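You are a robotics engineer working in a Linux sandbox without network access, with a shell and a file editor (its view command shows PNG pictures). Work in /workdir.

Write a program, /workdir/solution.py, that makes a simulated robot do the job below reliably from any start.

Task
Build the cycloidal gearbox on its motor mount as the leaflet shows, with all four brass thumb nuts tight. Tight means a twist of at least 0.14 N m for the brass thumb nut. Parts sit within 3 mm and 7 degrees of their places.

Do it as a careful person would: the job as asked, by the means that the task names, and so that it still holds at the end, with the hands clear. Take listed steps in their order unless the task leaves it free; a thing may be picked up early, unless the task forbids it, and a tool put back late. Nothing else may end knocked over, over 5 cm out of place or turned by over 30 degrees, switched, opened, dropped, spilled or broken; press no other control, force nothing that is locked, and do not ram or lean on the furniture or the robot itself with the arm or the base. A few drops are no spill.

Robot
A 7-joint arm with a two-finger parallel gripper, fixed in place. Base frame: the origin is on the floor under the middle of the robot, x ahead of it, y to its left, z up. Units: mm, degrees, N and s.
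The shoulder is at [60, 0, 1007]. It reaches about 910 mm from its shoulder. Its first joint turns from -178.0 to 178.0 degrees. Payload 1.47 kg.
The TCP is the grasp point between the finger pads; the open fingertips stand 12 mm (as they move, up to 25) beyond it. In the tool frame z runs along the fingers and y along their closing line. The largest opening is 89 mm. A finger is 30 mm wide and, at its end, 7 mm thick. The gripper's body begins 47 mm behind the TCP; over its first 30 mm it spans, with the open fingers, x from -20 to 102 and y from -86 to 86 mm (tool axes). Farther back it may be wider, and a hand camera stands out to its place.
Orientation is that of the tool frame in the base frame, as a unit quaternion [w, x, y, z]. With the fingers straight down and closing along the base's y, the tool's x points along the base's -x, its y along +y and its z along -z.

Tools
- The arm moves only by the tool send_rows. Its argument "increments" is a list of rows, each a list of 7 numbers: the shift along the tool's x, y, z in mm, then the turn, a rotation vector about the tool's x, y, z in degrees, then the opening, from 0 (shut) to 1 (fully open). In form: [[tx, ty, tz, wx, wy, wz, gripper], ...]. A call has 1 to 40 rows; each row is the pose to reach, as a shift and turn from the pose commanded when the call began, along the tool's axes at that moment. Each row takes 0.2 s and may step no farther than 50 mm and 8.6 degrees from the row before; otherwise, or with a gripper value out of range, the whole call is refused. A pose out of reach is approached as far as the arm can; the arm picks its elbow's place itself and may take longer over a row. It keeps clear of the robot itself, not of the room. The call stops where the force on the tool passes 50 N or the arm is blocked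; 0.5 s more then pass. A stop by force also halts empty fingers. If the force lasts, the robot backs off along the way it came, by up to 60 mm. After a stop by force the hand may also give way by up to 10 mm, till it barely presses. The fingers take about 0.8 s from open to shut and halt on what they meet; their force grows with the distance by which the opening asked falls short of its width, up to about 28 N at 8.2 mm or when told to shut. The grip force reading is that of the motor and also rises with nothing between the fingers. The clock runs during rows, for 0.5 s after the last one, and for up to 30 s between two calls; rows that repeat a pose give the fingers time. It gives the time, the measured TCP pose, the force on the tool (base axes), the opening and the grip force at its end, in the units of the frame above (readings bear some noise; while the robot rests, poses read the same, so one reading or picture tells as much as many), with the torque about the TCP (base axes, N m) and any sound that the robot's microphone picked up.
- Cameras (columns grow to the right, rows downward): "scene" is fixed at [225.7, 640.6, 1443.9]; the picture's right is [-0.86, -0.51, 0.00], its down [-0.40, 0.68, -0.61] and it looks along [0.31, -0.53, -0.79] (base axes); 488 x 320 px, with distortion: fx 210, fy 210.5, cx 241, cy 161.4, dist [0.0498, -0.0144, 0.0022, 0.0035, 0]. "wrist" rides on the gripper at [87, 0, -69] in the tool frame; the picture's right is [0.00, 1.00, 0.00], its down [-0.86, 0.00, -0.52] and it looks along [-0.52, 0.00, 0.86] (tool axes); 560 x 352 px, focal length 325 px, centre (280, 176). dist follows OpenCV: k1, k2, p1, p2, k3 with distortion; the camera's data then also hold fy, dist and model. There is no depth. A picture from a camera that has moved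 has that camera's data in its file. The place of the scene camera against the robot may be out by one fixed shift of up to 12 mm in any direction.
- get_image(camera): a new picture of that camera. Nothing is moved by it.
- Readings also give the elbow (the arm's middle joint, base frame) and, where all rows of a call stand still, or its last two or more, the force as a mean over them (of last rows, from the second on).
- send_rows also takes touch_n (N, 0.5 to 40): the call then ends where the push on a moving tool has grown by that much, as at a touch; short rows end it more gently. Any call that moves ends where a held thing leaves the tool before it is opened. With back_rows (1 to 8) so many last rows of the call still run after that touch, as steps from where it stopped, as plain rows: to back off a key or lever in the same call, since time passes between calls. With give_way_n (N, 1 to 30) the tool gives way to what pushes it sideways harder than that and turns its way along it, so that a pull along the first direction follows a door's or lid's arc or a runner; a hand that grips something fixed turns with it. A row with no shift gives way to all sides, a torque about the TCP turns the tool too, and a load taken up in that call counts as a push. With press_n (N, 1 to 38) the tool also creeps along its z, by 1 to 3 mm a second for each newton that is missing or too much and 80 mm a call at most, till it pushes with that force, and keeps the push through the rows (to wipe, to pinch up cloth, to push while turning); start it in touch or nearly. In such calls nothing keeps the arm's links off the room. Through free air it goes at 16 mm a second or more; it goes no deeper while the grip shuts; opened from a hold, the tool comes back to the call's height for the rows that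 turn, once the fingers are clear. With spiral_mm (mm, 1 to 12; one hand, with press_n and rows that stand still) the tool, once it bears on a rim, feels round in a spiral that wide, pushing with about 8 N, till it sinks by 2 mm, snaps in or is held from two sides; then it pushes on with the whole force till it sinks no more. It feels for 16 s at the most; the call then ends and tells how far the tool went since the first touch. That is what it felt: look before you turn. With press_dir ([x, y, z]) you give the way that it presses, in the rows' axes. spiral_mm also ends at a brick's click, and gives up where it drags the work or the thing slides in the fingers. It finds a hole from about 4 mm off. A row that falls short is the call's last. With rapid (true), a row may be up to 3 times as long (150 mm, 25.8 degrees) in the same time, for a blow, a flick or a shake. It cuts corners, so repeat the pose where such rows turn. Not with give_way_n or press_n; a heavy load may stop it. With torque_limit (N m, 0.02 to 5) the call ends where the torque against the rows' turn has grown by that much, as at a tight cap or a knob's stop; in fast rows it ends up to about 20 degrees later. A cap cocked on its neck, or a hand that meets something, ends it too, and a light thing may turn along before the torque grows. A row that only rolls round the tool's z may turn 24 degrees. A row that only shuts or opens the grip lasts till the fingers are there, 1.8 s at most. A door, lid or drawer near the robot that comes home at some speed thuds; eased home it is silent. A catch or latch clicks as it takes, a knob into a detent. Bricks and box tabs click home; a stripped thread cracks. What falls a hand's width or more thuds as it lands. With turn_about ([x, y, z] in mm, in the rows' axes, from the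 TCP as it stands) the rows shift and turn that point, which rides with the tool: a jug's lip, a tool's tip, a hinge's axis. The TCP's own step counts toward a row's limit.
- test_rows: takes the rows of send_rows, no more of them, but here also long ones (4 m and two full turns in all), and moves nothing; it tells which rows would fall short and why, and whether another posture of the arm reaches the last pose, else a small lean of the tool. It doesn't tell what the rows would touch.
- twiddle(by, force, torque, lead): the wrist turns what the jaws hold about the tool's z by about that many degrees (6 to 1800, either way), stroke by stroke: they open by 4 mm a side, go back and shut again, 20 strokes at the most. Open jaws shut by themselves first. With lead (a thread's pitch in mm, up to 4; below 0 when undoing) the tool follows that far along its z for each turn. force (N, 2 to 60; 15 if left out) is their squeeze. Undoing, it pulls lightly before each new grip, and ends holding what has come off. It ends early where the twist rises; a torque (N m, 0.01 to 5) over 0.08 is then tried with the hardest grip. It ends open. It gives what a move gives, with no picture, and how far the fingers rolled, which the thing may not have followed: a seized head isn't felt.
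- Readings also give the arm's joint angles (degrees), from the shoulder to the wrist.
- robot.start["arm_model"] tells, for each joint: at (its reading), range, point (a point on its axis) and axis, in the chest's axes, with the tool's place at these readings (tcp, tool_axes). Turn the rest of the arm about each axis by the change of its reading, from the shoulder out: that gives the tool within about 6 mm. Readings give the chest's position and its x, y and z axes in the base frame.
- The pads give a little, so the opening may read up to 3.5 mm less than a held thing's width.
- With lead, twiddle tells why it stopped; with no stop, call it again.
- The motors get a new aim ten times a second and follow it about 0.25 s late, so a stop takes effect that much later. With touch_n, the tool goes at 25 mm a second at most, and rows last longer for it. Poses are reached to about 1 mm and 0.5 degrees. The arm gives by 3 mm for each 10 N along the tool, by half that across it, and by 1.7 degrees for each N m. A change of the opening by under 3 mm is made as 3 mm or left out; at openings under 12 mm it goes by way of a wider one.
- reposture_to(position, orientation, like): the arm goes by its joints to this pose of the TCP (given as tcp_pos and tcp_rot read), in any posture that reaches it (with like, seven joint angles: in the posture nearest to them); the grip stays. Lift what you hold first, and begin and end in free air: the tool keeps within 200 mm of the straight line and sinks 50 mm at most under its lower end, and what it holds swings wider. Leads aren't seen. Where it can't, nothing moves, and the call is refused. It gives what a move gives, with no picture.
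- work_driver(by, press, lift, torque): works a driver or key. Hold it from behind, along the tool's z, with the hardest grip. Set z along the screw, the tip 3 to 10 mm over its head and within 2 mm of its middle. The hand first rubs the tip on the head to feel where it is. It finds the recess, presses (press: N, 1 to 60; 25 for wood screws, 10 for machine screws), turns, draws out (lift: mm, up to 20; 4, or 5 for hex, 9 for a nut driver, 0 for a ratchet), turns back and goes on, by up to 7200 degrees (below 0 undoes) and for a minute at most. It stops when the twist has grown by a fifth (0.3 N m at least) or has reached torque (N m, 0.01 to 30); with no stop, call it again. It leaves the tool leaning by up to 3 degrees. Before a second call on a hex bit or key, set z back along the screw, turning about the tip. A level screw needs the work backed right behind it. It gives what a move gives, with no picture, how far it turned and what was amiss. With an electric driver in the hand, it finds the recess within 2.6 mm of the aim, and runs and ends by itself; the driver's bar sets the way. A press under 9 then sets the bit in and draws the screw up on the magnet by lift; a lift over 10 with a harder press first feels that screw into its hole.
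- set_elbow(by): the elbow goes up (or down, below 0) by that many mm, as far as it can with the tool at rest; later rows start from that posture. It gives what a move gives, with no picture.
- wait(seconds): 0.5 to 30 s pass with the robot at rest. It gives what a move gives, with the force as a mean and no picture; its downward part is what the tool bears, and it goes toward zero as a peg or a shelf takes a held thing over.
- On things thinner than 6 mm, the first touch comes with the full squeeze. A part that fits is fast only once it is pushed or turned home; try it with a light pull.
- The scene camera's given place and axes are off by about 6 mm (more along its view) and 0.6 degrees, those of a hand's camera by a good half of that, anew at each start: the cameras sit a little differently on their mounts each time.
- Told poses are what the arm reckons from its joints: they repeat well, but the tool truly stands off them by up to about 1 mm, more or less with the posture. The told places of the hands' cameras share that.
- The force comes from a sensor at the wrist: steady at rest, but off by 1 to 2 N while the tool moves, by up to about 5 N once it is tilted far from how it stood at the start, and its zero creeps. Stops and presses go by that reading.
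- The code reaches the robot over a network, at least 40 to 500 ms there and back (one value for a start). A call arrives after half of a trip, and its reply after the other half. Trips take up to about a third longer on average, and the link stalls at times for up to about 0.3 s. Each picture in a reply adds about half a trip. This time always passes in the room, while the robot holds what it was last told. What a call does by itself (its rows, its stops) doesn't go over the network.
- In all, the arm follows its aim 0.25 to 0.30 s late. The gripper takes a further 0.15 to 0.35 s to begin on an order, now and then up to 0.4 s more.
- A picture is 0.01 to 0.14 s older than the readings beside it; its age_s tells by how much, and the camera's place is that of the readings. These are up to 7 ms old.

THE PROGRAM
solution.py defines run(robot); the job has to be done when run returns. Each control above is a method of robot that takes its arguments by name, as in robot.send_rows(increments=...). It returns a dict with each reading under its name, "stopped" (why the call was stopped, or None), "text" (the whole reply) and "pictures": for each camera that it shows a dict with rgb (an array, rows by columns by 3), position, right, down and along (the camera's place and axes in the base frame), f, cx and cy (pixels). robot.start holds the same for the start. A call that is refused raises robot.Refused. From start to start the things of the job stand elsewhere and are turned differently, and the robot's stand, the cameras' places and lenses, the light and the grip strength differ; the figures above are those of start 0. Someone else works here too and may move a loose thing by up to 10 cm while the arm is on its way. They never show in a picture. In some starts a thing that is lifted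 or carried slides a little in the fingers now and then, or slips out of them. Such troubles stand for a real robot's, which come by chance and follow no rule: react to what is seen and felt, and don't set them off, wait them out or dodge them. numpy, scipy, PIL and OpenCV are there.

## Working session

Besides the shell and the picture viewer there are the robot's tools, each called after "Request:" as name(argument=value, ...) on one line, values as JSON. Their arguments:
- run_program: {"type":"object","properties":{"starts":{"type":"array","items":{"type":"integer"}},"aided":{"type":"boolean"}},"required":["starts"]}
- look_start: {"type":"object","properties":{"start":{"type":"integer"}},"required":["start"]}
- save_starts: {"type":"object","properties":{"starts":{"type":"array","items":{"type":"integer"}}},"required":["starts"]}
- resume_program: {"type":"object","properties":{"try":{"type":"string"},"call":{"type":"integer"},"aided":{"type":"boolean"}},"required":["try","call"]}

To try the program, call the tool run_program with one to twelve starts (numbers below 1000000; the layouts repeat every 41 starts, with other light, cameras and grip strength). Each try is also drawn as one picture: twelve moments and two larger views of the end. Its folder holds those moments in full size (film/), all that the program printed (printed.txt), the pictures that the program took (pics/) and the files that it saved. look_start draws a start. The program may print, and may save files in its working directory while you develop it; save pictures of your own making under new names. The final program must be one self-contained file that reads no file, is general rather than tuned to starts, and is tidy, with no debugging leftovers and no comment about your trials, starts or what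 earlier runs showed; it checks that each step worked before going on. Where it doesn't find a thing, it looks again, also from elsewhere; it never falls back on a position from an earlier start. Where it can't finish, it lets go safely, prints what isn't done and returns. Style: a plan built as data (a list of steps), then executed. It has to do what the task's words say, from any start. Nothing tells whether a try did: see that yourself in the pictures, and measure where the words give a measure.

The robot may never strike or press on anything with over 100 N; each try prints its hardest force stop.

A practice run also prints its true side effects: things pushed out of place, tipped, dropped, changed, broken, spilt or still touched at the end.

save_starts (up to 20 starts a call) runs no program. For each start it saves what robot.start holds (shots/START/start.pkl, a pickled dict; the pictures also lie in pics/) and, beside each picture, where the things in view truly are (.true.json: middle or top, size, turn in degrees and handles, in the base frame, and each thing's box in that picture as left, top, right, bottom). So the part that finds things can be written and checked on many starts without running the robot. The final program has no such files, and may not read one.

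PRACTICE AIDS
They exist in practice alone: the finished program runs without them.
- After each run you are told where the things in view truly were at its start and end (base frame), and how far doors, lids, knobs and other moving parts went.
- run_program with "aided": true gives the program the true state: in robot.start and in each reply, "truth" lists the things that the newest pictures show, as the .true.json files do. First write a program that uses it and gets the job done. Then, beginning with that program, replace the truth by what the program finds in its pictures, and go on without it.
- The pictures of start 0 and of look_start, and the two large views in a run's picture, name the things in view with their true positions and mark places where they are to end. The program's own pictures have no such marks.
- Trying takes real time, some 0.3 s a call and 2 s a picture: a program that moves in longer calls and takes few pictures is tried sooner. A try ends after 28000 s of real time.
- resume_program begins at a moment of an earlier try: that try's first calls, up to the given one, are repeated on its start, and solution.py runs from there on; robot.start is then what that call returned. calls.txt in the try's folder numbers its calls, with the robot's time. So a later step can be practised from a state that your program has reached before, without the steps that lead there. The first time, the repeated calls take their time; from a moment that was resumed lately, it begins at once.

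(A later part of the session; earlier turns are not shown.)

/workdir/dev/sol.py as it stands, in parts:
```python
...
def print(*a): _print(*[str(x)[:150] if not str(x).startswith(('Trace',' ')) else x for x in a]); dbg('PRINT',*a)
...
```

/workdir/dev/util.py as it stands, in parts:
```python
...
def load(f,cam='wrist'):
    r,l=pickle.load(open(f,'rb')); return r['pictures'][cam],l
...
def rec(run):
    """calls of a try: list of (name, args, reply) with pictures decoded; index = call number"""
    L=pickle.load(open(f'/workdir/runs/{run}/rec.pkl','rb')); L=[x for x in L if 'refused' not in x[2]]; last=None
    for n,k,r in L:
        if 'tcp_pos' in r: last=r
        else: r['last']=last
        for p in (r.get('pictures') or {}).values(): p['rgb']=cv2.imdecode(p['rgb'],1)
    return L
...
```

```bash
cd /workdir && cat src/50_job.py
```

```text
# ---------------------------------------------------------------- the work

TRAVEL_HEIGHTS = 950.0, 1020.0, 1100.0
ATTEMPTS = 7
PUSH = 10.0
SLIDE = 4.5              # so far a part may hang lower in the fingers than it was gripped
PITCH = 1.0
NUT_TORQUE = 0.22
# Views of the mount that calibrate the hand camera: roll, tilt, distance, pixel.
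MOUNT_VIEWS = [(0, -28, 190, (0, 0)), (0, 0, 260, (150, -60)), (0, 0, 260, (-150, -60)), (-120, 0, 200, (0, 0)),
               (-60, 0, 180, (0, -60)), (120, 0, 200, (0, 0)), (60, 0, 230, (0, 70)), (0, 0, 200, (0, 0))]
# Places that together show the mat: to the right of the mount, and beyond it.
MAT_VIEWS = [(-200, -110), (-200, 70), (0, 150), (230, 70), (230, -110), (0, -150)]


class Job:
    def __init__(self, robot):
        self.robot, self.hand = robot, Hand(robot)
        self.bench = None
        self.grasp = None        # how the thing in the hand is held
        self.presented = None    # the last seat to which a part was brought
        self.lost_at = {}        # for each kind, where one was last known to be

    # ------------------------------------------------------------ getting about

    def travel(self, point, yaw, tilt, rest=0):
        """Goes through free air to a pose high over a point."""
        hand = self.hand
        for z in TRAVEL_HEIGHTS:
            start = np.r_[drawn_in(np.r_[hand.at[:2], max(z, hand.at[2])], hand.yaw, hand.tilt), hand.yaw, hand.tilt]
            end = np.r_[drawn_in(np.r_[point[:2], max(z, point[2])], yaw, tilt), yaw, tilt]
            if all(self.bench.room(pose[:3], *pose[3:], FULL_OPENING) > 45 for pose in np.linspace(start, end, 12)):
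                break
        if start[2] > hand.at[2] + 5:
            hand.move(start[:3])
        hand.move(end[:3], yaw, tilt, rest)
        if abs(hand.joints[2]) > 25 and not hand.holding:
            hand.square_up(end[:3], yaw, tilt)
            hand.stand(2)

    def look_over(self, aim):
        """Takes a wide picture of the bench round a place."""
        yaw, tilt = easy_yaw(aim), float(np.interp(apart(aim, SHOULDER), [350, 550, 800], [-15, -28, -45]))
        self.hand.opening = FULL_OPENING
        self.travel(viewpoint(aim, 420, yaw, tilt), yaw, tilt, rest=3)
        return self.hand.look()

    def look_down(self, point, yaw, tilt):
        self.hand.opening = FULL_OPENING
        self.travel(point, yaw, tilt, rest=4)
        return self.hand.look()

    # ------------------------------------------------------------ finding

    def sight_mount(self):
        hand, bearing = self.hand, mat_bearing(self.robot.start["pictures"]["scene"])
        hand.opening = FULL_OPENING
        hand.rise(TRAVEL_HEIGHTS[-1])
        for swing in (0, -30, 30, -60, 60):
            aim = SHOULDER * [1, 1, 0] + polar(550, bearing + swing, BENCH_Z)
            hand.square_up(viewpoint(aim, 460, easy_yaw(aim), -25), easy_yaw(aim), -25)
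            view = hand.look_at(aim, 450, easy_yaw(aim), -25)
            for _, pose in spot(view, MOUNT, aim, 330, 2.0, 0.5):
                return refine([view], MOUNT, pose, windows=(4.0, 2.0))[0]
        raise Trouble("the motor mount is not seen")

    def find_mount(self):
        """Measures the mount, and with it the hand camera, by sight and by a touch on its washer."""
        hand, mount = self.hand, self.sight_mount()
        centre = mount[:3] + PLATE * UP
        views = [hand.look_at(centre, distance, easy_yaw(centre) + roll, tilt, pixel)
                 for roll, tilt, distance, pixel in MOUNT_VIEWS]
        hand.lens, mount = calibrate(views, mount)
        mount[3] = shaft_flat(views[0], mount)
        hand.opening = 24
        touching = mount[:3] + (WASHER + tip_reach(hand.opening)) * UP
        hand.move(touching + 45 * UP, rest=2)
        if not hand.move(touching + 5 * UP, touch_n=4) or hand.creep(-10, 2):
            raise Trouble("the mount is not felt where it is seen")
        higher = hand.at[2] - touching[2]
        hand.lens[:3] -= higher * CAMERA_AXES[2]
        self.bench = Bench(mount + [0, 0, higher, 0])
        dbg("lens", hand.lens, "mount", self.bench.mount, higher)

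    def search(self, kinds, first=(), thorough=False):
        """Looks over the mat till all things of these kinds are in clear sight."""
        bench = self.bench
        facing = easy_yaw(bench.mount) + 90
        frame = np.r_[bench.mount[:3], facing + wrap(bench.mount[3] - facing, 90)]
        shapes = kinds + [FALLEN[kind] for kind in kinds if kind in FALLEN and not thorough]
        for aim in [*first, *[placed([*offset, 0], frame) for offset in MAT_VIEWS]]:
            if thorough or any(bench.lacks(kind) for kind in kinds):
                bench.take_in(self.look_over(aim), shapes)
        dbg("search", [(t.kind.name[:6] + "*" * bool(t.kind.upright), *map(int, t.pose[:2]), round(float(t.score), 2)) for t in bench.things if t.part in kinds])

    def survey(self):
        self.search([kind for kind in LOOSE if kind is not PIN], thorough=True)
        self.bench.find_leaflet()

    def lose(self, thing, where):
        self.bench.remove(thing)
        self.lost_at.setdefault(thing.part, []).append(np.r_[where[:2], self.bench.mount[2]])

    def locate(self, kind, seat):
        """A loose thing of that kind and the picture from above in which it has just been measured."""
        bench = self.bench
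        for _ in range(4):
            if bench.lacks(kind) and (kind in self.lost_at or not bench.all(kind)):
                self.search([kind], self.lost_at.pop(kind, ()))
            if not bench.all(kind):
                break
            thing = max(bench.all(kind), key=lambda thing: thing.score - len(thing.shunned))
            if kind is RACK:
                view = self.look_down(thing.pose, easy_yaw(thing.pose), -10)
            else:
                grasp = plan_grasp(bench, thing, seat)
                view = self.look_down(grasp.point(thing.pose, grasp.yaw), grasp.yaw, min(grasp.tilt, 0))
            for score, pose in spot(view, thing.kind, thing.pose[:3], 14, 0.6 if kind.half[1] < 30 else 1.0, 0.6)[:1]:
                (thing.pose, share), thing.score = refine([view], thing.kind, pose), 1.0
                dbg("A", score, thing.pose, share)
                return thing, view
            self.lose(thing, thing.pose)
        raise Trouble(f"no loose {kind.name} is found")

    def racked_pin(self, seat):
        rack, view = self.locate(RACK, seat)
        feet = [foot for foot in placed(RACK_HOLES, rack.pose)
                if any(score > 0.5 for score, _ in match(view, PIN, foot, 3, 0.5))]
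        dbg("pins", [round(float(max([s for s, _ in match(view, PIN, foot, 3, 0.5)], default=0)), 2) for foot in placed(RACK_HOLES, rack.pose)])
        self.bench.racked = len(feet)
        return Thing(PIN, np.r_[feet[len(rack.shunned) % len(feet)], rack.pose[3]]) if feet else None

    # ------------------------------------------------------------ taking and setting down

    def held_pose(self):
        return np.r_[self.hand.at + self.hand.axes @ self.grasp.offset, self.hand.yaw + self.grasp.twist]

    def take(self, grasp):
        hand, thing = self.hand, grasp.thing
        point = grasp.point(thing.pose, grasp.yaw)
        dbg("take", thing.pose, "roll", grasp.yaw - easy_yaw(point), "tilt", grasp.tilt, grasp.righting, grasp.direct, "room", self.bench.room(point, grasp.yaw, grasp.tilt, grasp.opening, thing), grasp.opening)
        hand.opening = grasp.opening
        thing.shunned.append(grasp.yaw)
        hand.move(point + APPROACH * UP, grasp.yaw, grasp.tilt, rest=3)
        if not hand.move(point, grasp.yaw, grasp.tilt, touch_n=4) and hand.at[2] > point[2] + 2:
            raise Trouble(f"the hand met something over the {thing.kind.name}")
        self.grasp = grasp
        hand.grip(0)
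        grasp.offset = (thing.pose[:3] - hand.at) @ hand.axes * [1, 0, 1]
        grasp.twist = thing.pose[3] - hand.yaw
        if abs(hand.width - thing.kind.width) > 3.5:
            width = hand.width
            hand.grip(grasp.opening)
            raise Trouble(f"the fingers stopped {width:.0f} mm apart on the {thing.kind.name}")
        thing.shunned.clear()
        hand.move(hand.at + 20 * UP, touch_n=15)
        hand.move(point + APPROACH * UP)

    def set_down(self):
        """Stands the held thing on a roomy place of the mat."""
        hand, bench, grasp = self.hand, self.bench, self.grasp
        thing, place = grasp.thing, bench.free_spot(grasp.thing)
        tilt, opening = grasp.tilt + grasp.righting, thing.kind.width + 10

        def merit(yaw):
            point = grasp.point(place, yaw, tilt)
            room = min(bench.room(point, yaw, tilt, opening, thing), 25)
            return room - abs(yaw - easy_yaw(place)) / 15 + 100 * in_reach(point + APPROACH * UP, yaw, tilt)

        yaw = max(easy_yaw(place) + np.arange(-120, 121, 20), key=merit)
        point = grasp.point(place, yaw, tilt) + (thing.kind.half[0] if grasp.righting else 0) * UP
        self.travel(point, yaw, tilt)
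        hand.move(point + APPROACH * UP, rest=1)
        if hand.move(point + 8 * UP, touch_n=4):
            hand.creep(-20, 1.5)
        thing.kind, thing.pose = thing.part if grasp.righting else thing.kind, self.held_pose()
        dbg("set down", thing.pose, "roll", yaw - easy_yaw(place), tilt)
        thing.pose[2] = bench.mount[2]
        if thing not in bench.things:
            bench.things.append(thing)
        self.let_go(opening)

    def let_go(self, opening):
        hand = self.hand
        hand.grip(opening)
        self.grasp = None
        hand.move(drawn_in(hand.at + APPROACH * UP, hand.yaw, hand.tilt), rest=2)

    def fetch(self, seat):
        """Gets a part into the hand as its seat needs it, by way of a better place where need be."""
        for _ in range(4):
            thing = seat.kind is PIN and self.bench.racked and self.racked_pin(seat)
            self.take(plan_grasp(self.bench, thing or self.locate(seat.kind, seat)[0], seat))
            if self.grasp.direct:
                return
            self.set_down()
        raise Trouble(f"the {seat.kind.name} cannot be held as its seat needs it")

    # ------------------------------------------------------------ building

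    def present(self, seat):
        """Carries the part over its seat and gives the tool's yaw. A large part may have turned on the way."""
        hand, grasp, goal = self.hand, self.grasp, seat.pose(self.bench.mount)
        _, yaw = seating(self.bench, seat, grasp)
        self.travel(grasp.point(goal, yaw), yaw, grasp.tilt)
        self.presented = seat
        hand.move(grasp.point(goal, yaw) + (max(seat.entry, STUD_TOP) - seat.at[2] + 12) * UP, rest=2)
        if seat.kind in (*DISCS, COVER):
            view, held = hand.look(), self.held_pose()
            for score, pose in match(view, seat.kind, held[:3], 9, 0.8, held[3] + np.arange(-21, 22, 3))[:1]:
                turned = refine([view], seat.kind, pose, rise=3)[0][3] - held[3]
                dbg("in hand", score, refine([view], seat.kind, pose, rise=3)[0] - held)
                if score > 0.3:
                    grasp.twist, yaw = grasp.twist + turned, yaw - turned
        return yaw

    def short_of(self, seat):
        return self.held_pose()[2] - seat.pose(self.bench.mount)[2]

    def offer(self, seat, yaw):
        """Lowers the part toward its seat till it bears; gives how far it is from home."""
        hand, home = self.hand, self.grasp.point(seat.pose(self.bench.mount), yaw)
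        over = np.r_[home[:2], min(hand.at[2] + 4.5, home[2] + seat.entry - seat.at[2] + 8)]
        hand.rise(over[2])
        hand.move(over, yaw, self.grasp.tilt, rest=3)
        hand.creep(home[2] - 2 - hand.at[2], 6)
        dbg("offer", (self.held_pose() - seat.pose(self.bench.mount))[:3])
        return self.short_of(seat)

    def work_home(self, seat, yaw):
        """Offers the part at each of its turns, then presses and feels round where it went deepest."""
        depths = []
        for twist in seat.twists:
            depths.append((self.offer(seat, yaw + twist), twist))
            if depths[-1][0] < SLIDE:
                break
        for _, twist in sorted(depths)[:3]:
            if abs(self.hand.yaw - yaw - twist) > 1:
                self.offer(seat, yaw + twist)
            if self.short_of(seat) > 1.2:
                self.hand.press(PUSH, 9)
                dbg("pressed", (self.held_pose() - seat.pose(self.bench.mount))[:3])
            for width in (3, 4.5):
                if self.short_of(seat) > SLIDE:
                    dbg("spiral", self.hand.press(PUSH, 3, spiral_mm=width)[18:40], (self.held_pose() - seat.pose(self.bench.mount))[:3])
            if self.short_of(seat) <= SLIDE:
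                return yaw + twist
        raise Trouble(f"the {seat.kind.name} stays {self.short_of(seat):.0f} mm over its seat")

    def sits(self, seat):
        """Whether the part is seen in its place; if so it counts as built."""
        hand, goal = self.hand, seat.pose(self.bench.mount)
        yaws = goal[3] + np.array([-4, 0, 4]) if seat.kind.period else None
        for look in (hand.look, lambda: self.look_down(goal, easy_yaw(goal), -15)):
            view = look()
            hits = match(view, seat.kind, goal[:3], 2.5, 0.5, yaws)
            dbg("confirm", [(round(float(s), 2), (p - goal)[:2].round(1)) for s, p in hits[:1]], (refine([view], seat.kind, goal)[0] - goal)[3])
            if any(score > 0.4 for score, _ in hits):
                self.bench.built.append(Thing(seat.kind, goal))
                return True
        return False

    def fit_part(self, *stages):
        """Takes a part through its stages, of which the last is its seat."""
        seat = stages[-1]
        if self.presented is seat and self.sits(seat):
            return
        self.fetch(seat)
        yaw = self.present(seat)
        for stage in stages:
            yaw = self.work_home(stage, yaw)
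        self.bench.remove(self.grasp.thing)
        self.let_go(seat.kind.width + 6)
        if not self.sits(seat):
            raise Trouble(f"the {seat.kind.name} is not seen in its place")

    def screw_on(self, seat):
        hand, on_thread = self.hand, seat.entry - seat.at[2] - 1
        self.fetch(seat)
        if self.offer(seat, self.present(seat)) > on_thread:
            felt = hand.press(8, 3, spiral_mm=3)
            dbg("spiral", felt[18:40], (self.held_pose() - seat.pose(self.bench.mount))[:3])
            if self.short_of(seat) > on_thread and "held from two sides" not in felt:
                raise Trouble("the thumb nut does not find its stud")
        self.bench.remove(self.grasp.thing)
        self.grasp = None
        for _ in range(4):
            reply = hand.twiddle(by=1800, lead=PITCH, torque=NUT_TORQUE)
            dbg("twiddle", reply.get("fingers rolled"), hand.at[2])
            if reply["stopped"]:
                break
        self.let_go(NUT.width + 10)
        if "torque asked" not in (reply["stopped"] or ""):
            raise Trouble(f"the thumb nut did not get tight: {reply['stopped'] or 'the twist did not rise'}")
        if not self.sits(seat):
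            raise Trouble("the thumb nut is not seen in its place")

    # ------------------------------------------------------------ when things go amiss

    def clear_hand(self):
        """Leaves the hand empty and in free air."""
        hand, grasp = self.hand, self.grasp
        if hand.at[2] < TRAVEL_HEIGHTS[0] - APPROACH:
            hand.move(drawn_in(hand.at + APPROACH * UP, hand.yaw, hand.tilt), touch_n=25)
        if hand.holding:
            self.set_down()
        elif grasp:
            self.lose(grasp.thing, hand.at)
            self.grasp = None

    def attempt(self, step):
        """Does a step, afresh where it goes amiss; tells whether it is done."""
        for number in range(ATTEMPTS + 1):
            try:
                if number:
                    self.clear_hand()
                if number < ATTEMPTS:
                    step.action(self, *step.arguments)
                    return True
            except (Trouble, self.robot.Refused) as trouble:
                print(f"{step.what}: {trouble}")
        return False


# ---------------------------------------------------------------- the plan

@dataclass(eq=False)
class Step:
    what: str
    action: object
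    arguments: tuple = ()


def fitting(kind, at, entry, twists=(0,), which=""):
    return Step(f"fit {kind.name}{which}", Job.fit_part, (Seat(kind, at, entry, twists),))


def layer(cam, disc, throw, z, which):
    at = np.array([throw, 0, z])
    return [fitting(cam, at, SHAFT_TOP), fitting(BUSH, at, z + 9, which=which), fitting(disc, at, z + 9)]


PLAN = [
    Step("find the motor mount", Job.find_mount),
    Step("find the parts", Job.survey),
    *layer(RED_CAM, ORANGE_DISC, THROW, WASHER, " 1"),
    *layer(BLUE_CAM, TEAL_DISC, -THROW, WASHER + 9, " 2"),
    *[fitting(PIN, polar(PIN_CIRCLE, 45 * k, PLATE - 10), WASHER + 18, which=f" {k + 1}") for k in range(8)],
    Step("fit output flange", Job.fit_part,
         (Seat(FLANGE, np.array([-THROW, 0, WASHER + 9]), WASHER + 18, tuple(np.arange(-4, 5) * FLANGE.period / 9)),
          Seat(FLANGE, (WASHER + 0.5) * UP, WASHER + 9, (0, 3, -3)))),
    fitting(COVER, POST_TOP * UP, WASHER + 0.5 + FLANGE.height),
    *[Step(f"screw on thumb nut {k + 1}", Job.screw_on,
           (Seat(NUT, polar(STUD_CIRCLE, angle, POST_TOP + COVER.ledge), STUD_TOP),))
      for k, angle in enumerate((45, 225, 135, 315))],
]


def run(robot):
    job = Job(robot)
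    for number, step in enumerate(PLAN):
        if not job.attempt(step):
            print("Not done:", "; ".join(step.what for step in PLAN[number:]))
            return
    print("The gearbox is built and its four thumb nuts are tight.")
```

```bash
cd /workdir && cat dev/rec.py dev/t_exp.py dev/util.py dev/show.py dev/lg.sh dev/ed.py dev/txt.py; ls runs | tail -20; ls runs/020_start26 | head -30
```

```text
# ---- dev wrapper
import pickle as _pk, time as _tm, traceback as _tb
class _Rec:
    def __init__(s, robot):
        s._r=robot; s.start=robot.start; s.Refused=robot.Refused; s.log=[('start',{},s._slim(robot.start))]; s.n=0
    def _slim(s,r):
        r=dict(r)
        if r.get('pictures'):
            r['pictures']={c:{**p,'rgb':cv2.imencode('.png',np.asarray(p['rgb']))[1]} for c,p in r['pictures'].items()}
        return r
    def __getattr__(s,name):
        def call(**kw):
            try: r=getattr(s._r,name)(**kw)
            except s.Refused as e:
                s.log.append((name,kw,{'refused':str(e)})); dbg('REFUSED',name,e); raise
            s.n+=1; s.log.append((name,kw,{**s._slim(r),'n':s.n}))
            if name!='get_image' and 'tcp_pos' in r:
                o={k:v for k,v in kw.items() if k not in('increments','position','orientation','like')}
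                _LOG.append(f"   #{s.n} {name[:4]} t{r['time_s']} {r['tcp_pos']} F{r['contact_force']} Mz{r['moment'][2]} w{r['width']} j3={r['joint angles'][2]} j7={r['joint angles'][6]} {o or ''} {(r['stopped'] or '').replace('stopped in row','row').replace('the force on the tool changed by as much as was asked','TOUCH').split('; the commanded')[0][:200]}")
            return r
        return call
_LOG=[]; _R=None
def dbg(*a):
    _LOG.append(f"@{_R.n if _R else 0} "+' '.join(str(np.round(x,2)) if isinstance(x,(np.ndarray,float,np.floating)) else str(x) for x in a))
np.set_printoptions(suppress=True,linewidth=200)
_run=run
_KINDS={k.name:k for k in list(globals().values()) if isinstance(k,Kind)}
_RESUME=globals().get('RESUME'); _DONE=[0]
def _dump(job,done):
    b=job.bench; t=lambda L:[(x.kind.name,x.pose,x.score) for x in L]
    _pk.dump(dict(done=done,lens=job.hand.lens,opening=job.hand.opening,bench={**{k:v for k,v in b.__dict__.items() if k!='grid'},'things':t(b.things),'built':t(b.built)}),open(f'state_{_R.n}.pkl','wb'))
    dbg('=== state',_R.n,'done',done)
def _restore(job):
    st=_pk.load(open(f'/workdir/runs/{_RESUME[0]}/state_{_RESUME[1]}.pkl','rb')); _R.n=_RESUME[1]
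    job.bench=Bench(st['bench']['mount']); job.bench.__dict__.update(st['bench']); job.hand.lens=st['lens']; job.hand.opening=st['opening']; _DONE[0]=st['done']
    for n in('things','built'): setattr(job.bench,n,[Thing(_KINDS[a],b,c) for a,b,c in st['bench'][n]])
_att=Job.attempt; _print=print
def print(*a): _print(*[str(x)[:150] if not str(x).startswith(('Trace',' ')) else x for x in a]); dbg('PRINT',*a)
def _attempt(job,step):
    if _RESUME and job.bench is None: _restore(job)
    i=PLAN.index(step) if step in PLAN else 50
    if i<_DONE[0] or i in globals().get('SKIP',()): return True
    dbg('--- step',i,step.what); ok=_att(job,step)
    if job.bench and i in globals().get('DUMP',(1,15)): _dump(job,i+1)
    return ok
Job.attempt=_attempt
def run(robot):
    global _R
    _R=_Rec(robot); t=_tm.time(); c=_tm.process_time()
    try: _run(_R)
    except Exception: _print(_tb.format_exc()[-500:]); dbg(_tb.format_exc())
    finally:
        _pk.dump(_R.log,open('rec.pkl','wb')); open('log.txt','w').write('\n'.join(_LOG)+'\n')
        print('real s',round(_tm.time()-t),'cpu',round(_tm.process_time()-c))

_run0=run
def lay(job,kind):
    seat=[s.arguments[-1] for s in PLAN[2:] if s.arguments[-1].kind is kind][0]; h=job.hand
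    th=job.racked_pin(seat) if kind is PIN else job.locate(kind,seat)[0]
    t,rt=(25,-88) if kind in(PIN,FLANGE) else (10,-72)
    gs=[grasp_of(th,y,t,14) for y in easy_yaw(th.pose)+np.arange(-150,151,15)]
    g=max(gs,key=lambda g:min(15,job.bench.room(g.point(th.pose,g.yaw),g.yaw,t,g.opening,th))+100*in_reach(g.point(th.pose,g.yaw)+60*UP,g.yaw,t)-abs(g.yaw-easy_yaw(th.pose))/100)
    g.offset=g.offset+polar({PIN:0,FLANGE:0}.get(kind,12),g.yaw)@attitude(g.yaw,t)
    job.take(g); place=job.bench.free_spot(th); yaw=easy_yaw(place)+15
    job.travel(place,yaw,t+rt); h.move(place+70*UP,rest=1); h.creep(-60,2); dbg('laid',h.at); job.let_go(kind.width+14); job.lose(th,h.at); h.look()
    return seat
def run(robot):
    job=Job(robot); me=round(robot.start['tcp_pos'][0])
    if me==452:
        for s in PLAN[:2]: job.attempt(s)
        for kind in (PIN,NUT,BUSH,RED_CAM,FLANGE):
            try:
                seat=lay(job,kind); job.look_down(job.hand.at,easy_yaw(job.hand.at),0)
                job.search([kind],job.lost_at.pop(kind))
                th=[t for t in job.bench.all(kind) if t.kind.upright]
                if th:
                    th[0].score=2; job.take(plan_grasp(job.bench,job.locate(kind,seat)[0],seat)); job.set_down(); job.hand.look()
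            except Trouble as e: print(e); job.clear_hand()
        job.look_over(job.bench.mount[:3])
    elif me==ME12:
        for s in PLAN[:16]:
            if not job.attempt(s): return
        a,b=PLAN[16].arguments; job.fetch(b); yaw=job.present(b); job.hand.look(); b.entry=a.entry; a.at[2]=b.at[2]
        d=[]
        for t in range(-27,27,3): job.hand.rise(job.hand.at[2]+22-job.short_of(a)); d.append(round(job.offer(a,yaw+t),1))
        print(*d); t0=-27+3*int(np.argmin(d)); d=[]
        for t in np.arange(t0-9,t0+10,1.5): job.hand.rise(job.hand.at[2]+22-job.short_of(a)); d.append(round(job.offer(b,yaw+t),1))
        print(t0,*d)
    else: _run0(robot)
ME12=371
import pickle, numpy as np, cv2, json, glob
from scipy.spatial.transform import Rotation as Rot
np.set_printoptions(suppress=True,precision=3,linewidth=180)
def ray(p,u,v):
    K=np.array([[p['f'],0,p['cx']],[0,p.get('fy',p['f']),p['cy']],[0,0,1]])
    x,y=cv2.undistortPoints(np.array([[[u,v]]],float),K,np.array(p.get('dist',np.zeros(5)))).ravel()
    return p['right']*x+p['down']*y+p['along']
def onz(p,u,v,z):
    r=ray(p,u,v); return p['position']+r*(z-p['position'][2])/r[2]
def load(f,cam='wrist'):
    r,l=pickle.load(open(f,'rb')); return r['pictures'][cam],l
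def montage(ims,n,name='pics/a.png',scale=1,gamma=1):
    ims=[np.dstack([i]*3) if i.ndim==2 else i for i in ims]
    ims=[cv2.resize(i,None,fx=scale,fy=scale,interpolation=cv2.INTER_CUBIC if scale>1 else cv2.INTER_AREA) for i in ims]
    h=max(i.shape[0] for i in ims); w=max(i.shape[1] for i in ims)
    ims=[np.pad(i,((0,h-i.shape[0]),(0,w-i.shape[1]),(0,0))) for i in ims]
    while len(ims)%n: ims.append(ims[0]*0)
    m=np.vstack([np.hstack(ims[i:i+n]) for i in range(0,len(ims),n)])
    m=(255*(np.clip(m,0,255)/255.)**gamma).astype(np.uint8)
    cv2.imwrite('/workdir/'+name,m[:,:,::-1])
def rec(run):
    """calls of a try: list of (name, args, reply) with pictures decoded; index = call number"""
    L=pickle.load(open(f'/workdir/runs/{run}/rec.pkl','rb')); L=[x for x in L if 'refused' not in x[2]]; last=None
    for n,k,r in L:
        if 'tcp_pos' in r: last=r
        else: r['last']=last
        for p in (r.get('pictures') or {}).values(): p['rgb']=cv2.imdecode(p['rgb'],1)
    return L
def truth(L):
    th={}
    for n,k,r in L:
        for x in r.get('truth') or []: th[(x['name'],*x['centre'])]=x
    return list(th.values())

def pics(run):
    """{call number: (wrist picture, last readings)}"""
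    return {r['n']:(r['pictures']['wrist'],r['last']) for n,k,r in rec(run) if n=='get_image' and 'wrist' in r['pictures']}
def overlay(view,rows_list,centre,half=40,scale=8,gamma=0.7):
    """zoomed crop round a 3D point with outlines drawn"""
    c=np.round(view.project(np.asarray(centre,float)[None])[0]).astype(int)
    im=np.pad(view.rgb,((200,200),(200,200),(0,0)))[c[1]+200-half:c[1]+200+half,c[0]+200-half:c[0]+200+half]
    im=np.clip(cv2.resize(im,None,fx=scale,fy=scale,interpolation=cv2.INTER_CUBIC),0,255)
    im=np.ascontiguousarray((255*(im/max(im.max(),1))**gamma).astype(np.uint8))
    for rows,col in zip(rows_list,[(255,255,0),(0,255,255),(255,0,255)]):
        for p in (view.project(rows[:,:3])-c+half+0.5)*scale-0.5: cv2.circle(im,(int(round(p[0])),int(round(p[1]))),1,col,-1)
    return im
def state(run,n): return pickle.load(open(f'/workdir/runs/{run}/state_{n}.pkl','rb'))
import sys; sys.path.insert(0,'/workdir/dev')
from util import *
run=sys.argv[1]; P=pics(run); ns=[int(x) for x in sys.argv[2].split(',')]
crop=[int(x) for x in sys.argv[3].split(',')] if len(sys.argv)>3 else [0,0,560,352]
sc=float(sys.argv[4]) if len(sys.argv)>4 else 1
ns=[min(P,key=lambda k:abs(k-n)) for n in ns]; print(ns)
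montage([P[n][0]['rgb'][crop[1]:crop[3],crop[0]:crop[2]] for n in ns],int(sys.argv[5]) if len(sys.argv)>5 else 2,scale=sc,gamma=0.8)
#!/bin/bash
grep "^@" /workdir/runs/$1/log.txt | sed -E 's/array\(//g; s/np.float64\(//g; s/([0-9]\.[0-9]{2})[0-9]+/\1/g; s/[(),]//g; s/ +/ /g' | cut -c1-${2:-160}
def sub(p,*pairs):
    p='/workdir/src/'+p; s=open(p).read()
    for a,b in zip(pairs[::2],pairs[1::2]):
        assert a in s,a
        s=s.replace(a,b)
    open(p,'w').write(s)
def cut(p,a,b,new):
    p='/workdir/src/'+p; s=open(p).read(); i=s.index(a); j=s.index(b,i) if b else len(s)
    open(p,'w').write(s[:i]+new+s[j:])
import sys; sys.path.insert(0,'/workdir/dev')
from util import *
L=pickle.load(open(f'/workdir/runs/{sys.argv[1]}/rec.pkl','rb'))
for n,k,r in L:
    if r.get('n') in [int(x) for x in sys.argv[2].split(',')]:
        print(r['n'],n,np.round(k['increments'][-1],2) if 'increments' in k else k,len(k.get('increments',[])),[l for l in r['text'].split('\n') if l.split(':')[0] not in ('time_s','tcp_rot','elbow','chest position','chest axes','finger_force')],[x for x in r if x not in L[0][2]])
008_start7
009_start26
010_start26
011_start26
012_start26
013_start26
014_start26
015_start26
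016_start26
017_start5
018_start12
018_start26
018_start5
019_start26
020_start10
020_start12
020_start2
020_start22
020_start26
020_start7
calls.txt
film
film.png
log.txt
pics
printed.txt
rec.pkl
solution.py
state_37.pkl
```

```bash
cd /workdir && cat runs/020_start26/printed.txt | cut -c1-220 | head -80; ls; ls start0 start0/pics
```

```text
the fingers hold nothing
the fingers hold nothing
the arm did not get to [599. 384. 950. 160.   0.]: out of reach
the arm did not get to [369. 572. 950. 240.   0.]: out of reach
real s 152 cpu 35
build.sh
dev
pics
runs
shots
solution.py
src
start0
start0:
pics

start0/pics:
000_scene.json
000_scene.png
000_wrist.json
000_wrist.png
```

```bash
cd /workdir && sed -n '/state 37/,$p' runs/020_start26/log.txt | cut -c1-170 | head -150
```

```text
@37 === state 37 done 2
   #38 send t96.1 [231.6, 616.4, 949.8] F[0.1, -0.3, 0.1] Mz-0.01 w88.8 j3=13.1 j7=4.0  
@39 A 0.87 [231.6  616.22 739.98 164.26] 1.0
@39 pins [0.87, 0.85, 0.85, 0.9, 0.76, 0.77, 0.78, 0.88]
@39 take [279.26 619.41 744.98 164.26] roll -74.12 tilt 25 0.0 False room 11.49 22
   #40 send t101.1 [288.9, 618.2, 860.4] F[-0.5, 0.1, 0.3] Mz0.03 w22.1 j3=7.7 j7=63.6  
   #41 send t104.3 [289.8, 618.5, 801.1] F[-0.1, 0.2, -0.3] Mz0.04 w22.1 j3=7.5 j7=61.4 {'touch_n': 4} 
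   #42 send t105.8 [289.8, 618.4, 801.1] F[-0.2, 0.0, 0.0] Mz0.02 w8.0 j3=7.5 j7=61.4  
   #43 send t107.4 [290.5, 618.6, 820.9] F[-0.2, 0.1, -0.4] Mz0.02 w8.0 j3=7.6 j7=62.1 {'touch_n': 15} 
   #44 send t108.7 [290.0, 618.4, 861.3] F[0.0, 0.0, -0.3] Mz0.02 w8.0 j3=7.9 j7=63.3  
   #45 send t110.6 [286.0, 609.1, 949.8] F[-0.1, 0.0, -0.1] Mz0.01 w8.0 j3=8.4 j7=67.3  
   #46 send t115.7 [60.4, 496.5, 949.8] F[0.1, 0.1, 0.0] Mz-0.06 w8.0 j3=50.6 j7=6.5  
   #47 send t117.9 [60.4, 495.9, 810.0] F[0.1, -0.5, 0.0] Mz-0.08 w8.0 j3=34.9 j7=-29.2  
   #48 send t122.7 [59.9, 496.0, 765.0] F[0.1, -0.4, 0.9] Mz-0.1 w8.0 j3=30.9 j7=-33.5 {'touch_n': 2} row 21: TOUCH
@48 laid [ 59.9 496.  765. ]
   #49 send t124.0 [59.8, 495.9, 765.1] F[-0.3, -0.2, 0.9] Mz-0.07 w21.6 j3=31.0 j7=-33.5  
   #50 send t126.0 [60.1, 495.6, 824.5] F[-0.1, -0.3, 0.1] Mz-0.1 w21.6 j3=36.4 j7=-27.6  
   #52 send t128.0 [59.5, 495.5, 949.6] F[-0.2, -0.2, 0.3] Mz-0.11 w88.8 j3=52.5 j7=5.0  
   #53 send t132.3 [60.0, 495.9, 950.4] F[-0.2, -0.4, 0.0] Mz0.0 w88.8 j3=114.7 j7=-10.3  
   #54 repo t135.5 [59.8, 496.0, 949.5] F[-0.2, -0.1, 0.1] Mz0.0 w88.8 j3=4.1 j7=0.5  
   #55 send t136.6 [59.7, 495.9, 949.8] F[-0.4, -0.1, 0.2] Mz0.0 w88.8 j3=4.1 j7=0.4  
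   #57 send t139.4 [60.1, 494.3, 1058.6] F[-0.3, -0.1, -0.2] Mz-0.06 w88.8 j3=4.9 j7=-1.3  
   #59 send t143.9 [125.3, 481.2, 1057.7] F[0.0, -0.4, -0.1] Mz-0.04 w88.8 j3=-0.8 j7=-0.4  
   #61 send t148.6 [236.6, 555.1, 1053.5] F[-0.1, -0.3, 0.3] Mz-0.06 w88.8 j3=-4.3 j7=0.8  
@62 search [('ring p', 311, 489, 0.86), ('ring p', 322, 495, 0.81), ('ring p', 304, 490, 0.81), ('ring p', 260, 438, 0.75), ('ring p', 253, 439, 0.73), ('ring p', 58, 510
   #63 send t154.5 [477.1, 348.5, 949.6] F[-0.2, -0.5, 0.1] Mz0.0 w88.8 j3=-21.7 j7=-5.0  
@64 A 0.88 [476.55 348.18 739.98  -0.  ] 1.0
@64 take [476.55 348.18 739.98  -0.  ] roll 0.0 tilt 10 0.0 False room 33.83 34
   #65 send t157.2 [488.1, 357.3, 828.0] F[0.1, -0.3, 0.1] Mz0.01 w34.0 j3=-18.0 j7=-6.9  
   #66 send t160.4 [488.3, 358.2, 768.8] F[0.1, 0.0, 0.3] Mz0.01 w34.0 j3=-18.0 j7=-8.4 {'touch_n': 4} 
   #67 send t161.9 [488.2, 358.3, 768.7] F[0.2, -0.1, 0.3] Mz0.01 w0.0 j3=-18.1 j7=-8.2  
@67 PRINT the fingers hold nothing
   #68 send t165.2 [488.6, 358.6, 828.7] F[-0.5, 0.0, 0.0] Mz0.01 w0.0 j3=-18.7 j7=-6.9 {'touch_n': 25} 
   #69 send t167.1 [489.4, 357.8, 949.9] F[-0.1, -0.2, 0.1] Mz0.01 w88.8 j3=-18.7 j7=-5.5  
   #70 send t170.4 [457.2, 89.4, 951.1] F[-0.1, -0.4, 0.0] Mz0.0 w88.8 j3=-33.0 j7=10.0  
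   #71 repo t172.0 [458.5, 89.4, 950.0] F[0.2, -0.3, 0.3] Mz0.0 w88.8 j3=0.2 j7=2.7  
   #72 send t173.1 [458.4, 89.5, 950.1] F[-0.2, 0.0, 0.3] Mz0.0 w88.8 j3=0.0 j7=2.7  
@73 A 0.87 [457.53  87.35 739.98   0.  ] 1.0
@73 take [457.53  87.35 739.98   0.  ] roll 0.0 tilt 10 0.0 False room 33.48 38
   #74 send t175.8 [467.2, 89.7, 828.1] F[0.0, -0.2, 0.3] Mz0.0 w38.4 j3=0.0 j7=0.1  
   #75 send t179.0 [467.3, 88.7, 767.9] F[-0.1, 0.0, 0.2] Mz0.01 w38.4 j3=0.1 j7=0.0 {'touch_n': 4} 
   #76 send t180.3 [467.4, 88.7, 768.0] F[-0.3, -0.1, 0.0] Mz0.01 w23.1 j3=0.1 j7=0.0  
   #77 send t181.9 [467.0, 88.7, 788.6] F[-0.3, -0.1, -0.3] Mz0.01 w23.1 j3=0.1 j7=0.0 {'touch_n': 15} 
   #78 send t183.0 [467.9, 89.9, 827.6] F[-0.4, 0.3, -0.1] Mz0.01 w23.1 j3=0.3 j7=0.1  
   #79 send t185.0 [468.1, 89.1, 950.4] F[-0.1, 0.0, -0.1] Mz0.01 w23.1 j3=0.4 j7=0.0  
   #80 send t188.3 [444.1, 264.3, 950.2] F[-0.2, -0.7, 0.1] Mz-0.08 w23.1 j3=-78.5 j7=-50.0  
   #81 send t189.8 [443.8, 263.8, 832.5] F[0.2, -0.8, 0.6] Mz-0.03 w0.0 j3=-115.8 j7=-61.7  row 4: the held thing left the tool
@81 PRINT the fingers hold nothing
   #82 send t193.0 [443.9, 263.6, 892.6] F[0.2, -0.5, 0.3] Mz-0.07 w0.0 j3=-100.1 j7=-54.7 {'touch_n': 25} 
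   #83 send t194.7 [443.4, 263.5, 950.1] F[0.1, -0.5, 0.3] Mz-0.07 w88.4 j3=-78.9 j7=-48.4  
   #84 send t199.4 [584.1, 375.0, 949.3] F[-0.2, 0.0, -0.1] Mz0.01 w88.4 j3=-98.1 j7=78.5  
@84 PRINT the arm did not get to [599. 384. 950. 160.   0.]: out of reach
   #85 send t200.8 [572.7, 384.5, 949.9] F[0.1, 0.0, 0.1] Mz-0.01 w88.4 j3=-92.7 j7=76.8  
@85 PRINT the arm did not get to [369. 572. 950. 240.   0.]: out of reach
   #86 send t204.3 [341.3, 411.9, 1059.2] F[0.1, 0.0, 0.0] Mz-0.04 w88.4 j3=-60.4 j7=45.5  
   #87 repo t207.6 [341.6, 411.9, 1058.3] F[0.2, -0.3, 0.1] Mz-0.03 w88.4 j3=22.3 j7=-6.7  
   #88 send t208.8 [341.9, 411.6, 1058.5] F[0.0, -0.3, 0.2] Mz-0.04 w88.4 j3=22.2 j7=-6.7  
```

View /workdir/runs/020_start22/film.png

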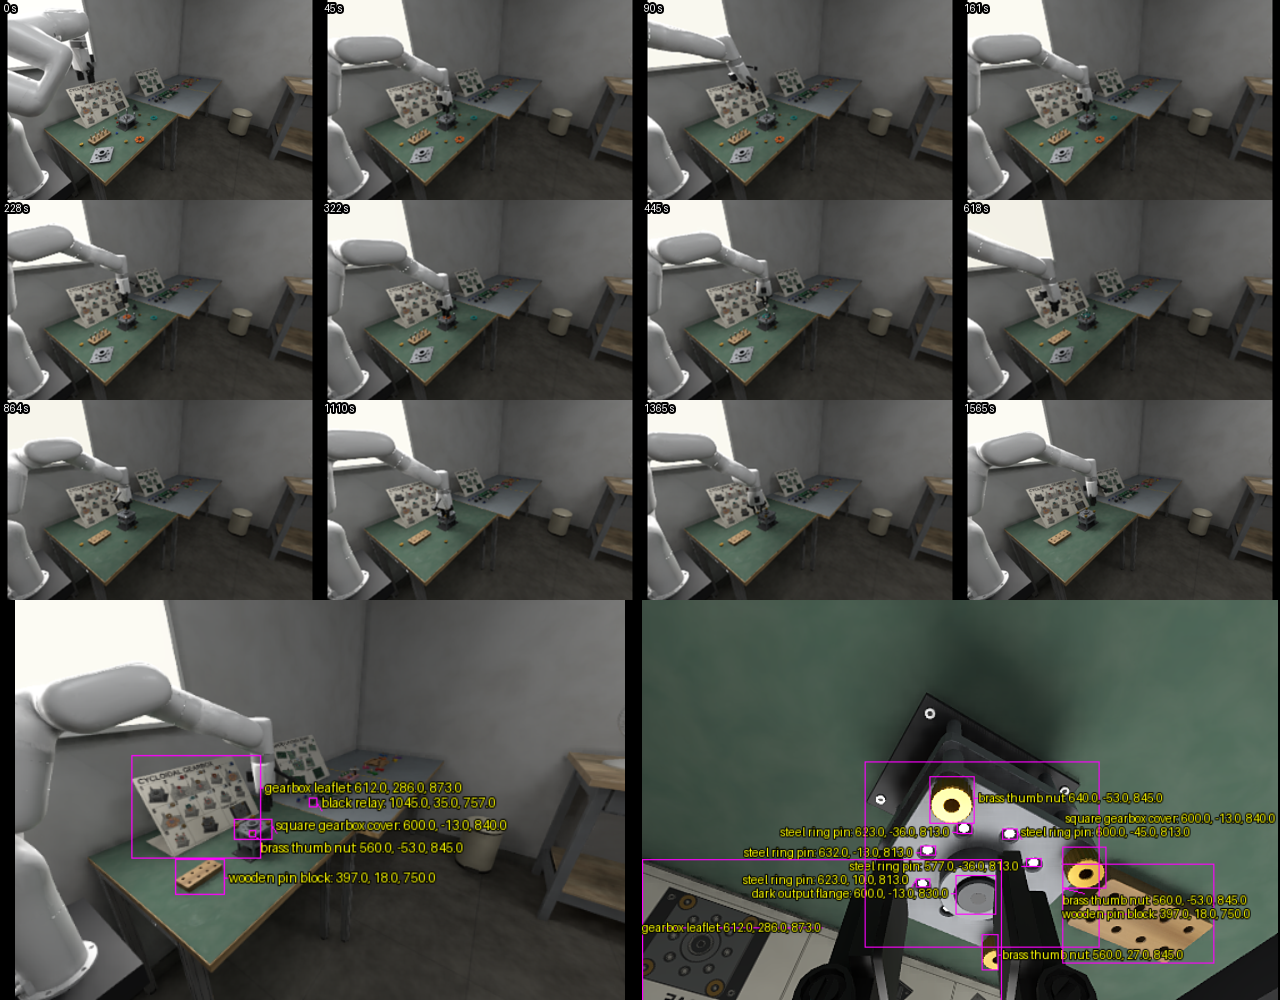

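```bash
cd /workdir && cat > dev/endtruth.py <<'E'
import sys; sys.path.insert(0,'/workdir/dev')
from util import *
for run in sys.argv[1:]:
    L=pickle.load(open(f'/workdir/runs/{run}/rec.pkl','rb'))
    print('==',run)
    hist={}
    for n,k,r in L:
        for x in r.get('truth') or []:
            if any(w in x['name'] for w in ('disc','cam','flange','cover','mount','ecc')):
                h=hist.setdefault(x['name'],[])
                v=(*x['centre'],x.get('turn',x.get('yaw')))
                if not h or h[-1][1]!=v: h.append((r.get('n'),v))
    for k,h in hist.items(): print(k,h[-5:])
E
python3 - <<'E'
import pickle
L=pickle.load(open('/workdir/runs/020_start22/rec.pkl','rb'))
for n,k,r in L[::-1]:
    if r.get('truth'): print(r['truth'][:3]); break
E
python3 dev/endtruth.py 020_start22 020_start2 020_start10 020_start7
```

```text
[{'name': 'orange lobed disc', 'centre': [600.0, -13.0, 806.0], 'size': [57.0, 58.0, 9.0], 'yaw': -1.0, 'tilt': 0, 'foot_top_z': [802.0, 811.0]}, {'name': 'bronze bush', 'centre': [602.0, -14.0, 806.0], 'size': [24.0, 24.0, 9.0], 'yaw': 81.0, 'tilt': 0, 'foot_top_z': [802.0, 811.0]}, {'name': 'teal lobed disc', 'centre': [598.0, -13.0, 815.0], 'size': [57.0, 58.0, 9.0], 'yaw': 76.0, 'tilt': 0, 'foot_top_z': [811.0, 820.0]}]
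== 020_start22
red cam [(65, (602.0, -13.0, 806.0, 1.0)), (66, (602.0, -13.0, 807.0, 1.0)), (82, (602.0, -13.0, 807.0, -7.0)), (83, (602.0, -13.0, 807.0, -8.0)), (98, (602.0, -13.0, 806.0, -8.0))]
orange lobed disc [(82, (601.0, -14.0, 807.0, 0.0)), (83, (601.0, -14.0, 806.0, 0.0)), (251, (601.0, -14.0, 806.0, 1.0)), (340, (600.0, -13.0, 807.0, -1.0)), (341, (600.0, -13.0, 806.0, -1.0))]
blue cam [(98, (598.0, -13.0, 816.0, 0.0)), (99, (598.0, -13.0, 815.0, 0.0)), (138, (598.0, -13.0, 815.0, -1.0)), (258, (598.0, -13.0, 815.0, 0.0)), (290, (598.0, -13.0, 815.0, -1.0))]
teal lobed disc [(337, (598.0, -13.0, 815.0, 78.0)), (339, (598.0, -13.0, 815.0, 77.0)), (340, (598.0, -13.0, 816.0, 76.0)), (341, (598.0, -14.0, 815.0, 76.0)), (357, (598.0, -13.0, 815.0, 76.0))]
dark output flange [(337, (598.0, -13.0, 837.0, -2.0)), (338, (598.0, -13.0, 839.0, -2.0)), (339, (600.0, -13.0, 841.0, -2.0)), (340, (600.0, -13.0, 830.0, -2.0)), (341, (600.0, -13.0, 830.0, -3.0))]
square gearbox cover [(352, (323.0, -115.0, 925.0, -139.0)), (353, (600.0, -14.0, 923.0, -90.0)), (354, (600.0, -13.0, 879.0, -90.0)), (356, (600.0, -13.0, 874.0, -90.0)), (357, (600.0, -13.0, 840.0, -90.0))]
== 020_start2
red cam [(50, (637.0, -102.0, 825.0, -93.0)), (56, (637.0, -101.0, 807.0, -91.0)), (57, (637.0, -101.0, 806.0, -91.0)), (72, (637.0, -101.0, 806.0, -89.0)), (104, (637.0, -102.0, 806.0, -87.0))]
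orange lobed disc [(333, (638.0, -100.0, 807.0, -146.0)), (334, (638.0, -101.0, 807.0, -146.0)), (335, (638.0, -100.0, 807.0, -146.0)), (338, (638.0, -100.0, 806.0, -146.0)), (373, (638.0, -100.0, 806.0, -145.0))]
blue cam [(178, (637.0, -98.0, 816.0, -90.0)), (199, (637.0, -98.0, 815.0, -90.0)), (263, (637.0, -98.0, 816.0, -90.0)), (285, (637.0, -98.0, 815.0, -91.0)), (322, (637.0, -98.0, 815.0, -92.0))]
teal lobed disc [(331, (636.0, -99.0, 815.0, 84.0)), (333, (636.0, -99.0, 816.0, 84.0)), (334, (637.0, -99.0, 816.0, 84.0)), (335, (636.0, -99.0, 816.0, 84.0)), (338, (636.0, -99.0, 815.0, 84.0))]
dark output flange [(331, (636.0, -99.0, 842.0, 106.0)), (332, (637.0, -99.0, 840.0, 109.0)), (333, (637.0, -100.0, 831.0, 109.0)), (334, (637.0, -100.0, 830.0, 109.0)), (354, (637.0, -99.0, 830.0, 109.0))]
square gearbox cover [(349, (515.0, 151.0, 925.0, 112.0)), (350, (638.0, -99.0, 926.0, 90.0)), (351, (636.0, -99.0, 878.0, 90.0)), (353, (637.0, -99.0, 874.0, 90.0)), (354, (637.0, -99.0, 840.0, 90.0))]
== 020_start10
red cam [(68, (558.0, 343.0, 806.0, -48.0)), (83, (558.0, 343.0, 806.0, -47.0)), (112, (558.0, 343.0, 806.0, -46.0)), (113, (558.0, 343.0, 807.0, -46.0)), (135, (558.0, 343.0, 806.0, -46.0))]
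orange lobed disc [(335, (559.0, 344.0, 807.0, -98.0)), (336, (558.0, 344.0, 806.0, -98.0)), (338, (558.0, 345.0, 806.0, -103.0)), (341, (558.0, 345.0, 807.0, -102.0)), (342, (558.0, 345.0, 806.0, -102.0))]
blue cam [(276, (555.0, 346.0, 815.0, -47.0)), (332, (555.0, 346.0, 815.0, -48.0)), (338, (555.0, 346.0, 816.0, -49.0)), (340, (555.0, 346.0, 815.0, -48.0)), (342, (555.0, 346.0, 815.0, -49.0))]
teal lobed disc [(337, (555.0, 346.0, 815.0, -78.0)), (338, (555.0, 346.0, 815.0, -79.0)), (340, (555.0, 346.0, 815.0, -78.0)), (341, (555.0, 346.0, 816.0, -78.0)), (342, (555.0, 346.0, 815.0, -78.0))]
dark output flange [(340, (557.0, 344.0, 840.0, 53.0)), (341, (557.0, 344.0, 830.0, 53.0)), (392, (557.0, 344.0, 830.0, 52.0)), (461, (556.0, 345.0, 830.0, 49.0)), (482, (556.0, 345.0, 830.0, 50.0))]
square gearbox cover [(353, (380.0, 407.0, 927.0, -4.0)), (354, (557.0, 344.0, 925.0, -45.0)), (355, (556.0, 344.0, 879.0, -45.0)), (357, (557.0, 345.0, 874.0, -45.0)), (358, (557.0, 345.0, 840.0, -45.0))]
== 020_start7
red cam [(191, (593.0, 378.0, 806.0, -51.0)), (192, (593.0, 378.0, 806.0, -52.0)), (193, (593.0, 378.0, 807.0, -52.0)), (194, (593.0, 378.0, 806.0, -52.0)), (381, (593.0, 378.0, 806.0, -51.0))]
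orange lobed disc [(175, (594.0, 378.0, 806.0, -148.0)), (341, (594.0, 379.0, 806.0, -148.0)), (380, (594.0, 379.0, 806.0, -149.0)), (381, (594.0, 379.0, 807.0, -150.0)), (388, (594.0, 379.0, 806.0, -150.0))]
blue cam [(261, (590.0, 381.0, 815.0, -42.0)), (341, (591.0, 381.0, 815.0, -42.0)), (372, (591.0, 381.0, 815.0, -43.0)), (379, (590.0, 381.0, 815.0, -44.0)), (383, (590.0, 381.0, 815.0, -43.0))]
teal lobed disc [(379, (589.0, 380.0, 815.0, 28.0)), (380, (590.0, 380.0, 815.0, 27.0)), (381, (589.0, 380.0, 816.0, 26.0)), (383, (589.0, 380.0, 816.0, 27.0)), (388, (589.0, 380.0, 815.0, 27.0))]
square gearbox cover [(400, (593.0, 380.0, 926.0, 45.0)), (401, (592.0, 379.0, 878.0, 45.0)), (403, (593.0, 380.0, 875.0, 45.0)), (404, (593.0, 380.0, 840.0, 45.0)), (412, (592.0, 379.0, 840.0, 45.0))]
dark output flange [(380, (592.0, 380.0, 843.0, -154.0)), (381, (592.0, 380.0, 830.0, -154.0)), (383, (592.0, 379.0, 830.0, -154.0)), (404, (592.0, 380.0, 830.0, -153.0)), (412, (592.0, 379.0, 830.0, -153.0))]
```

```bash
cd /workdir && for s in 22 2 10 7; do echo == $s; dev/lg.sh 020_start$s | sed -n '/step 16/,/step 18/p'; done
```

```text
== 22
@306 --- step 16 fit output flange
@309 A 0.7 [806.6 107.13 740.58 4.32] 0.84
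@309 take [806.6 107.13 740.58 4.32] roll -3.87 tilt -10 0 False room 60.72 38
@319 set down [ 540.19 -177.23 740.44 -19.91] roll 0.0 -10
@324 A 0.73 [ 540.97 -177.16 740.58 17.1 ] 0.88
@324 take [ 540.97 -177.16 740.58 17.1 ] roll -12.68 tilt 0 0 True room 52.21 38
@334 offer [ 1.12 -0.69 9.2 ]
@337 offer [ 0.41 -0.31 0.01]
@340 offer [0.63 0.02 1.1 ]
@343 confirm [0.47 [ 1. -0.5]] 0.02
@343 --- step 17 fit cover
@346 A 0.89 [ 322.9 -115.58 740.58 41.08] 0.99
@346 take [ 322.9 -115.58 740.58 41.08] roll -15.18 tilt 0 0 True room 42.56 56
@355 in hand 0.37 [ 0.1 0.18 0.79 -0.19]
@357 offer [ 0.27 -0. 0.3 ]
@360 confirm [0.59 [0. 0.]] 0.14
@360 --- step 18 screw on thumb nut 1
== 2
@308 --- step 16 fit output flange
@311 A 0.69 [ 725.81 -225.75 740.38 -4.95] 0.76
@311 take [ 725.81 -225.75 740.38 -4.95] roll -6.22 tilt 0 0 True room 47.99 38
@321 offer [ 0.52 -0.53 9.1 ]
@324 offer [0.34 0.54 9.2 ]
@327 offer [ 0.1 -0.56 0.2 ]
@330 offer [ 0.9 -0.06 7.9 ]
@333 offer [ 0.71 -0.51 2. ]
@337 pressed [-0.82 -0.09 1. ]
@340 confirm [0.45 [0.5 0. ]] 0.05
@340 --- step 17 fit cover
@343 A 0.89 [515.28 150.81 740.38 22.14] 1.0
@343 take [515.28 150.81 740.38 22.14] roll -6.19 tilt 0 0 True room 81.98 56
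@352 in hand 0.39 [0.2 0.58 1.46 0.36]
@354 offer [ 0.72 -0.29 0.1 ]
@357 confirm [0.54 [0.5 0. ]] 0.26
@357 --- step 18 screw on thumb nut 1
== 10
@319 --- step 16 fit output flange
@322 A 0.73 [605.72 179.99 740.38 4.56] 0.78
@322 take [605.72 179.99 740.38 4.56] roll 6.3 tilt 0 0 True room 46.84 38
@332 offer [-0.07 0.33 9. ]
@335 offer [0.8 0.53 0.1 ]
@338 offer [ 1.6 -0.02 6.8 ]
@341 offer [0.73 0.55 1. ]
@344 confirm [0.51 [1. 0.]] -0.06
@344 --- step 17 fit cover
@347 A 0.89 [380.18 407.73 740.38 86.51] 1.0
@347 take [380.18 407.73 740.38 86.51] roll 14.65 tilt 0 0 True room 32.28 56
@356 in hand 0.41 [ 0.56 -0.06 0.61 0.12]
@358 offer [-0.25 0.47 0.2 ]
@361 confirm [0.6 [0.5 0.5]] -0.1
@361 --- step 18 screw on thumb nut 1
== 7
@344 --- step 16 fit output flange
@347 A 0.67 [683.27 509.38 740.18 17.84] 0.69
@347 take [683.27 509.38 740.18 17.84] roll -1.43 tilt -25 0 False room 29.29 38
@357 set down [540.83 208.09 740.19 3.11] roll 0.0 -25
@362 A 0.7 [541.19 207.63 740.18 6.01] 0.77
@362 take [541.19 207.63 740.18 6.01] roll 2.67 tilt 0 0 True room 39.96 38
@372 offer [ 0.78 -0.09 9.2 ]
@375 offer [0.53 0.76 9.21]
@378 offer [0.19 0.43 0.2 ]
@381 offer [1. 0.53 1.2 ]
@387 pressed [0.45 0.3 1.3 ]
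@390 confirm [0.46 [ 0.5 -0.5]] -0.03
@390 --- step 17 fit cover
@393 A 0.85 [460.64 318.47 740.18 11.97] 1.0
@393 take [460.64 318.47 740.18 11.97] roll 43.49 tilt 0 0 True room 23.28 56
@402 in hand 0.43 [ 0.78 -0.58 1.03 -0.1 ]
@404 offer [-0.35 0.13 0.1 ]
@407 confirm [0.56 [0.5 0. ]] -0.13
@407 --- step 18 screw on thumb nut 1
```

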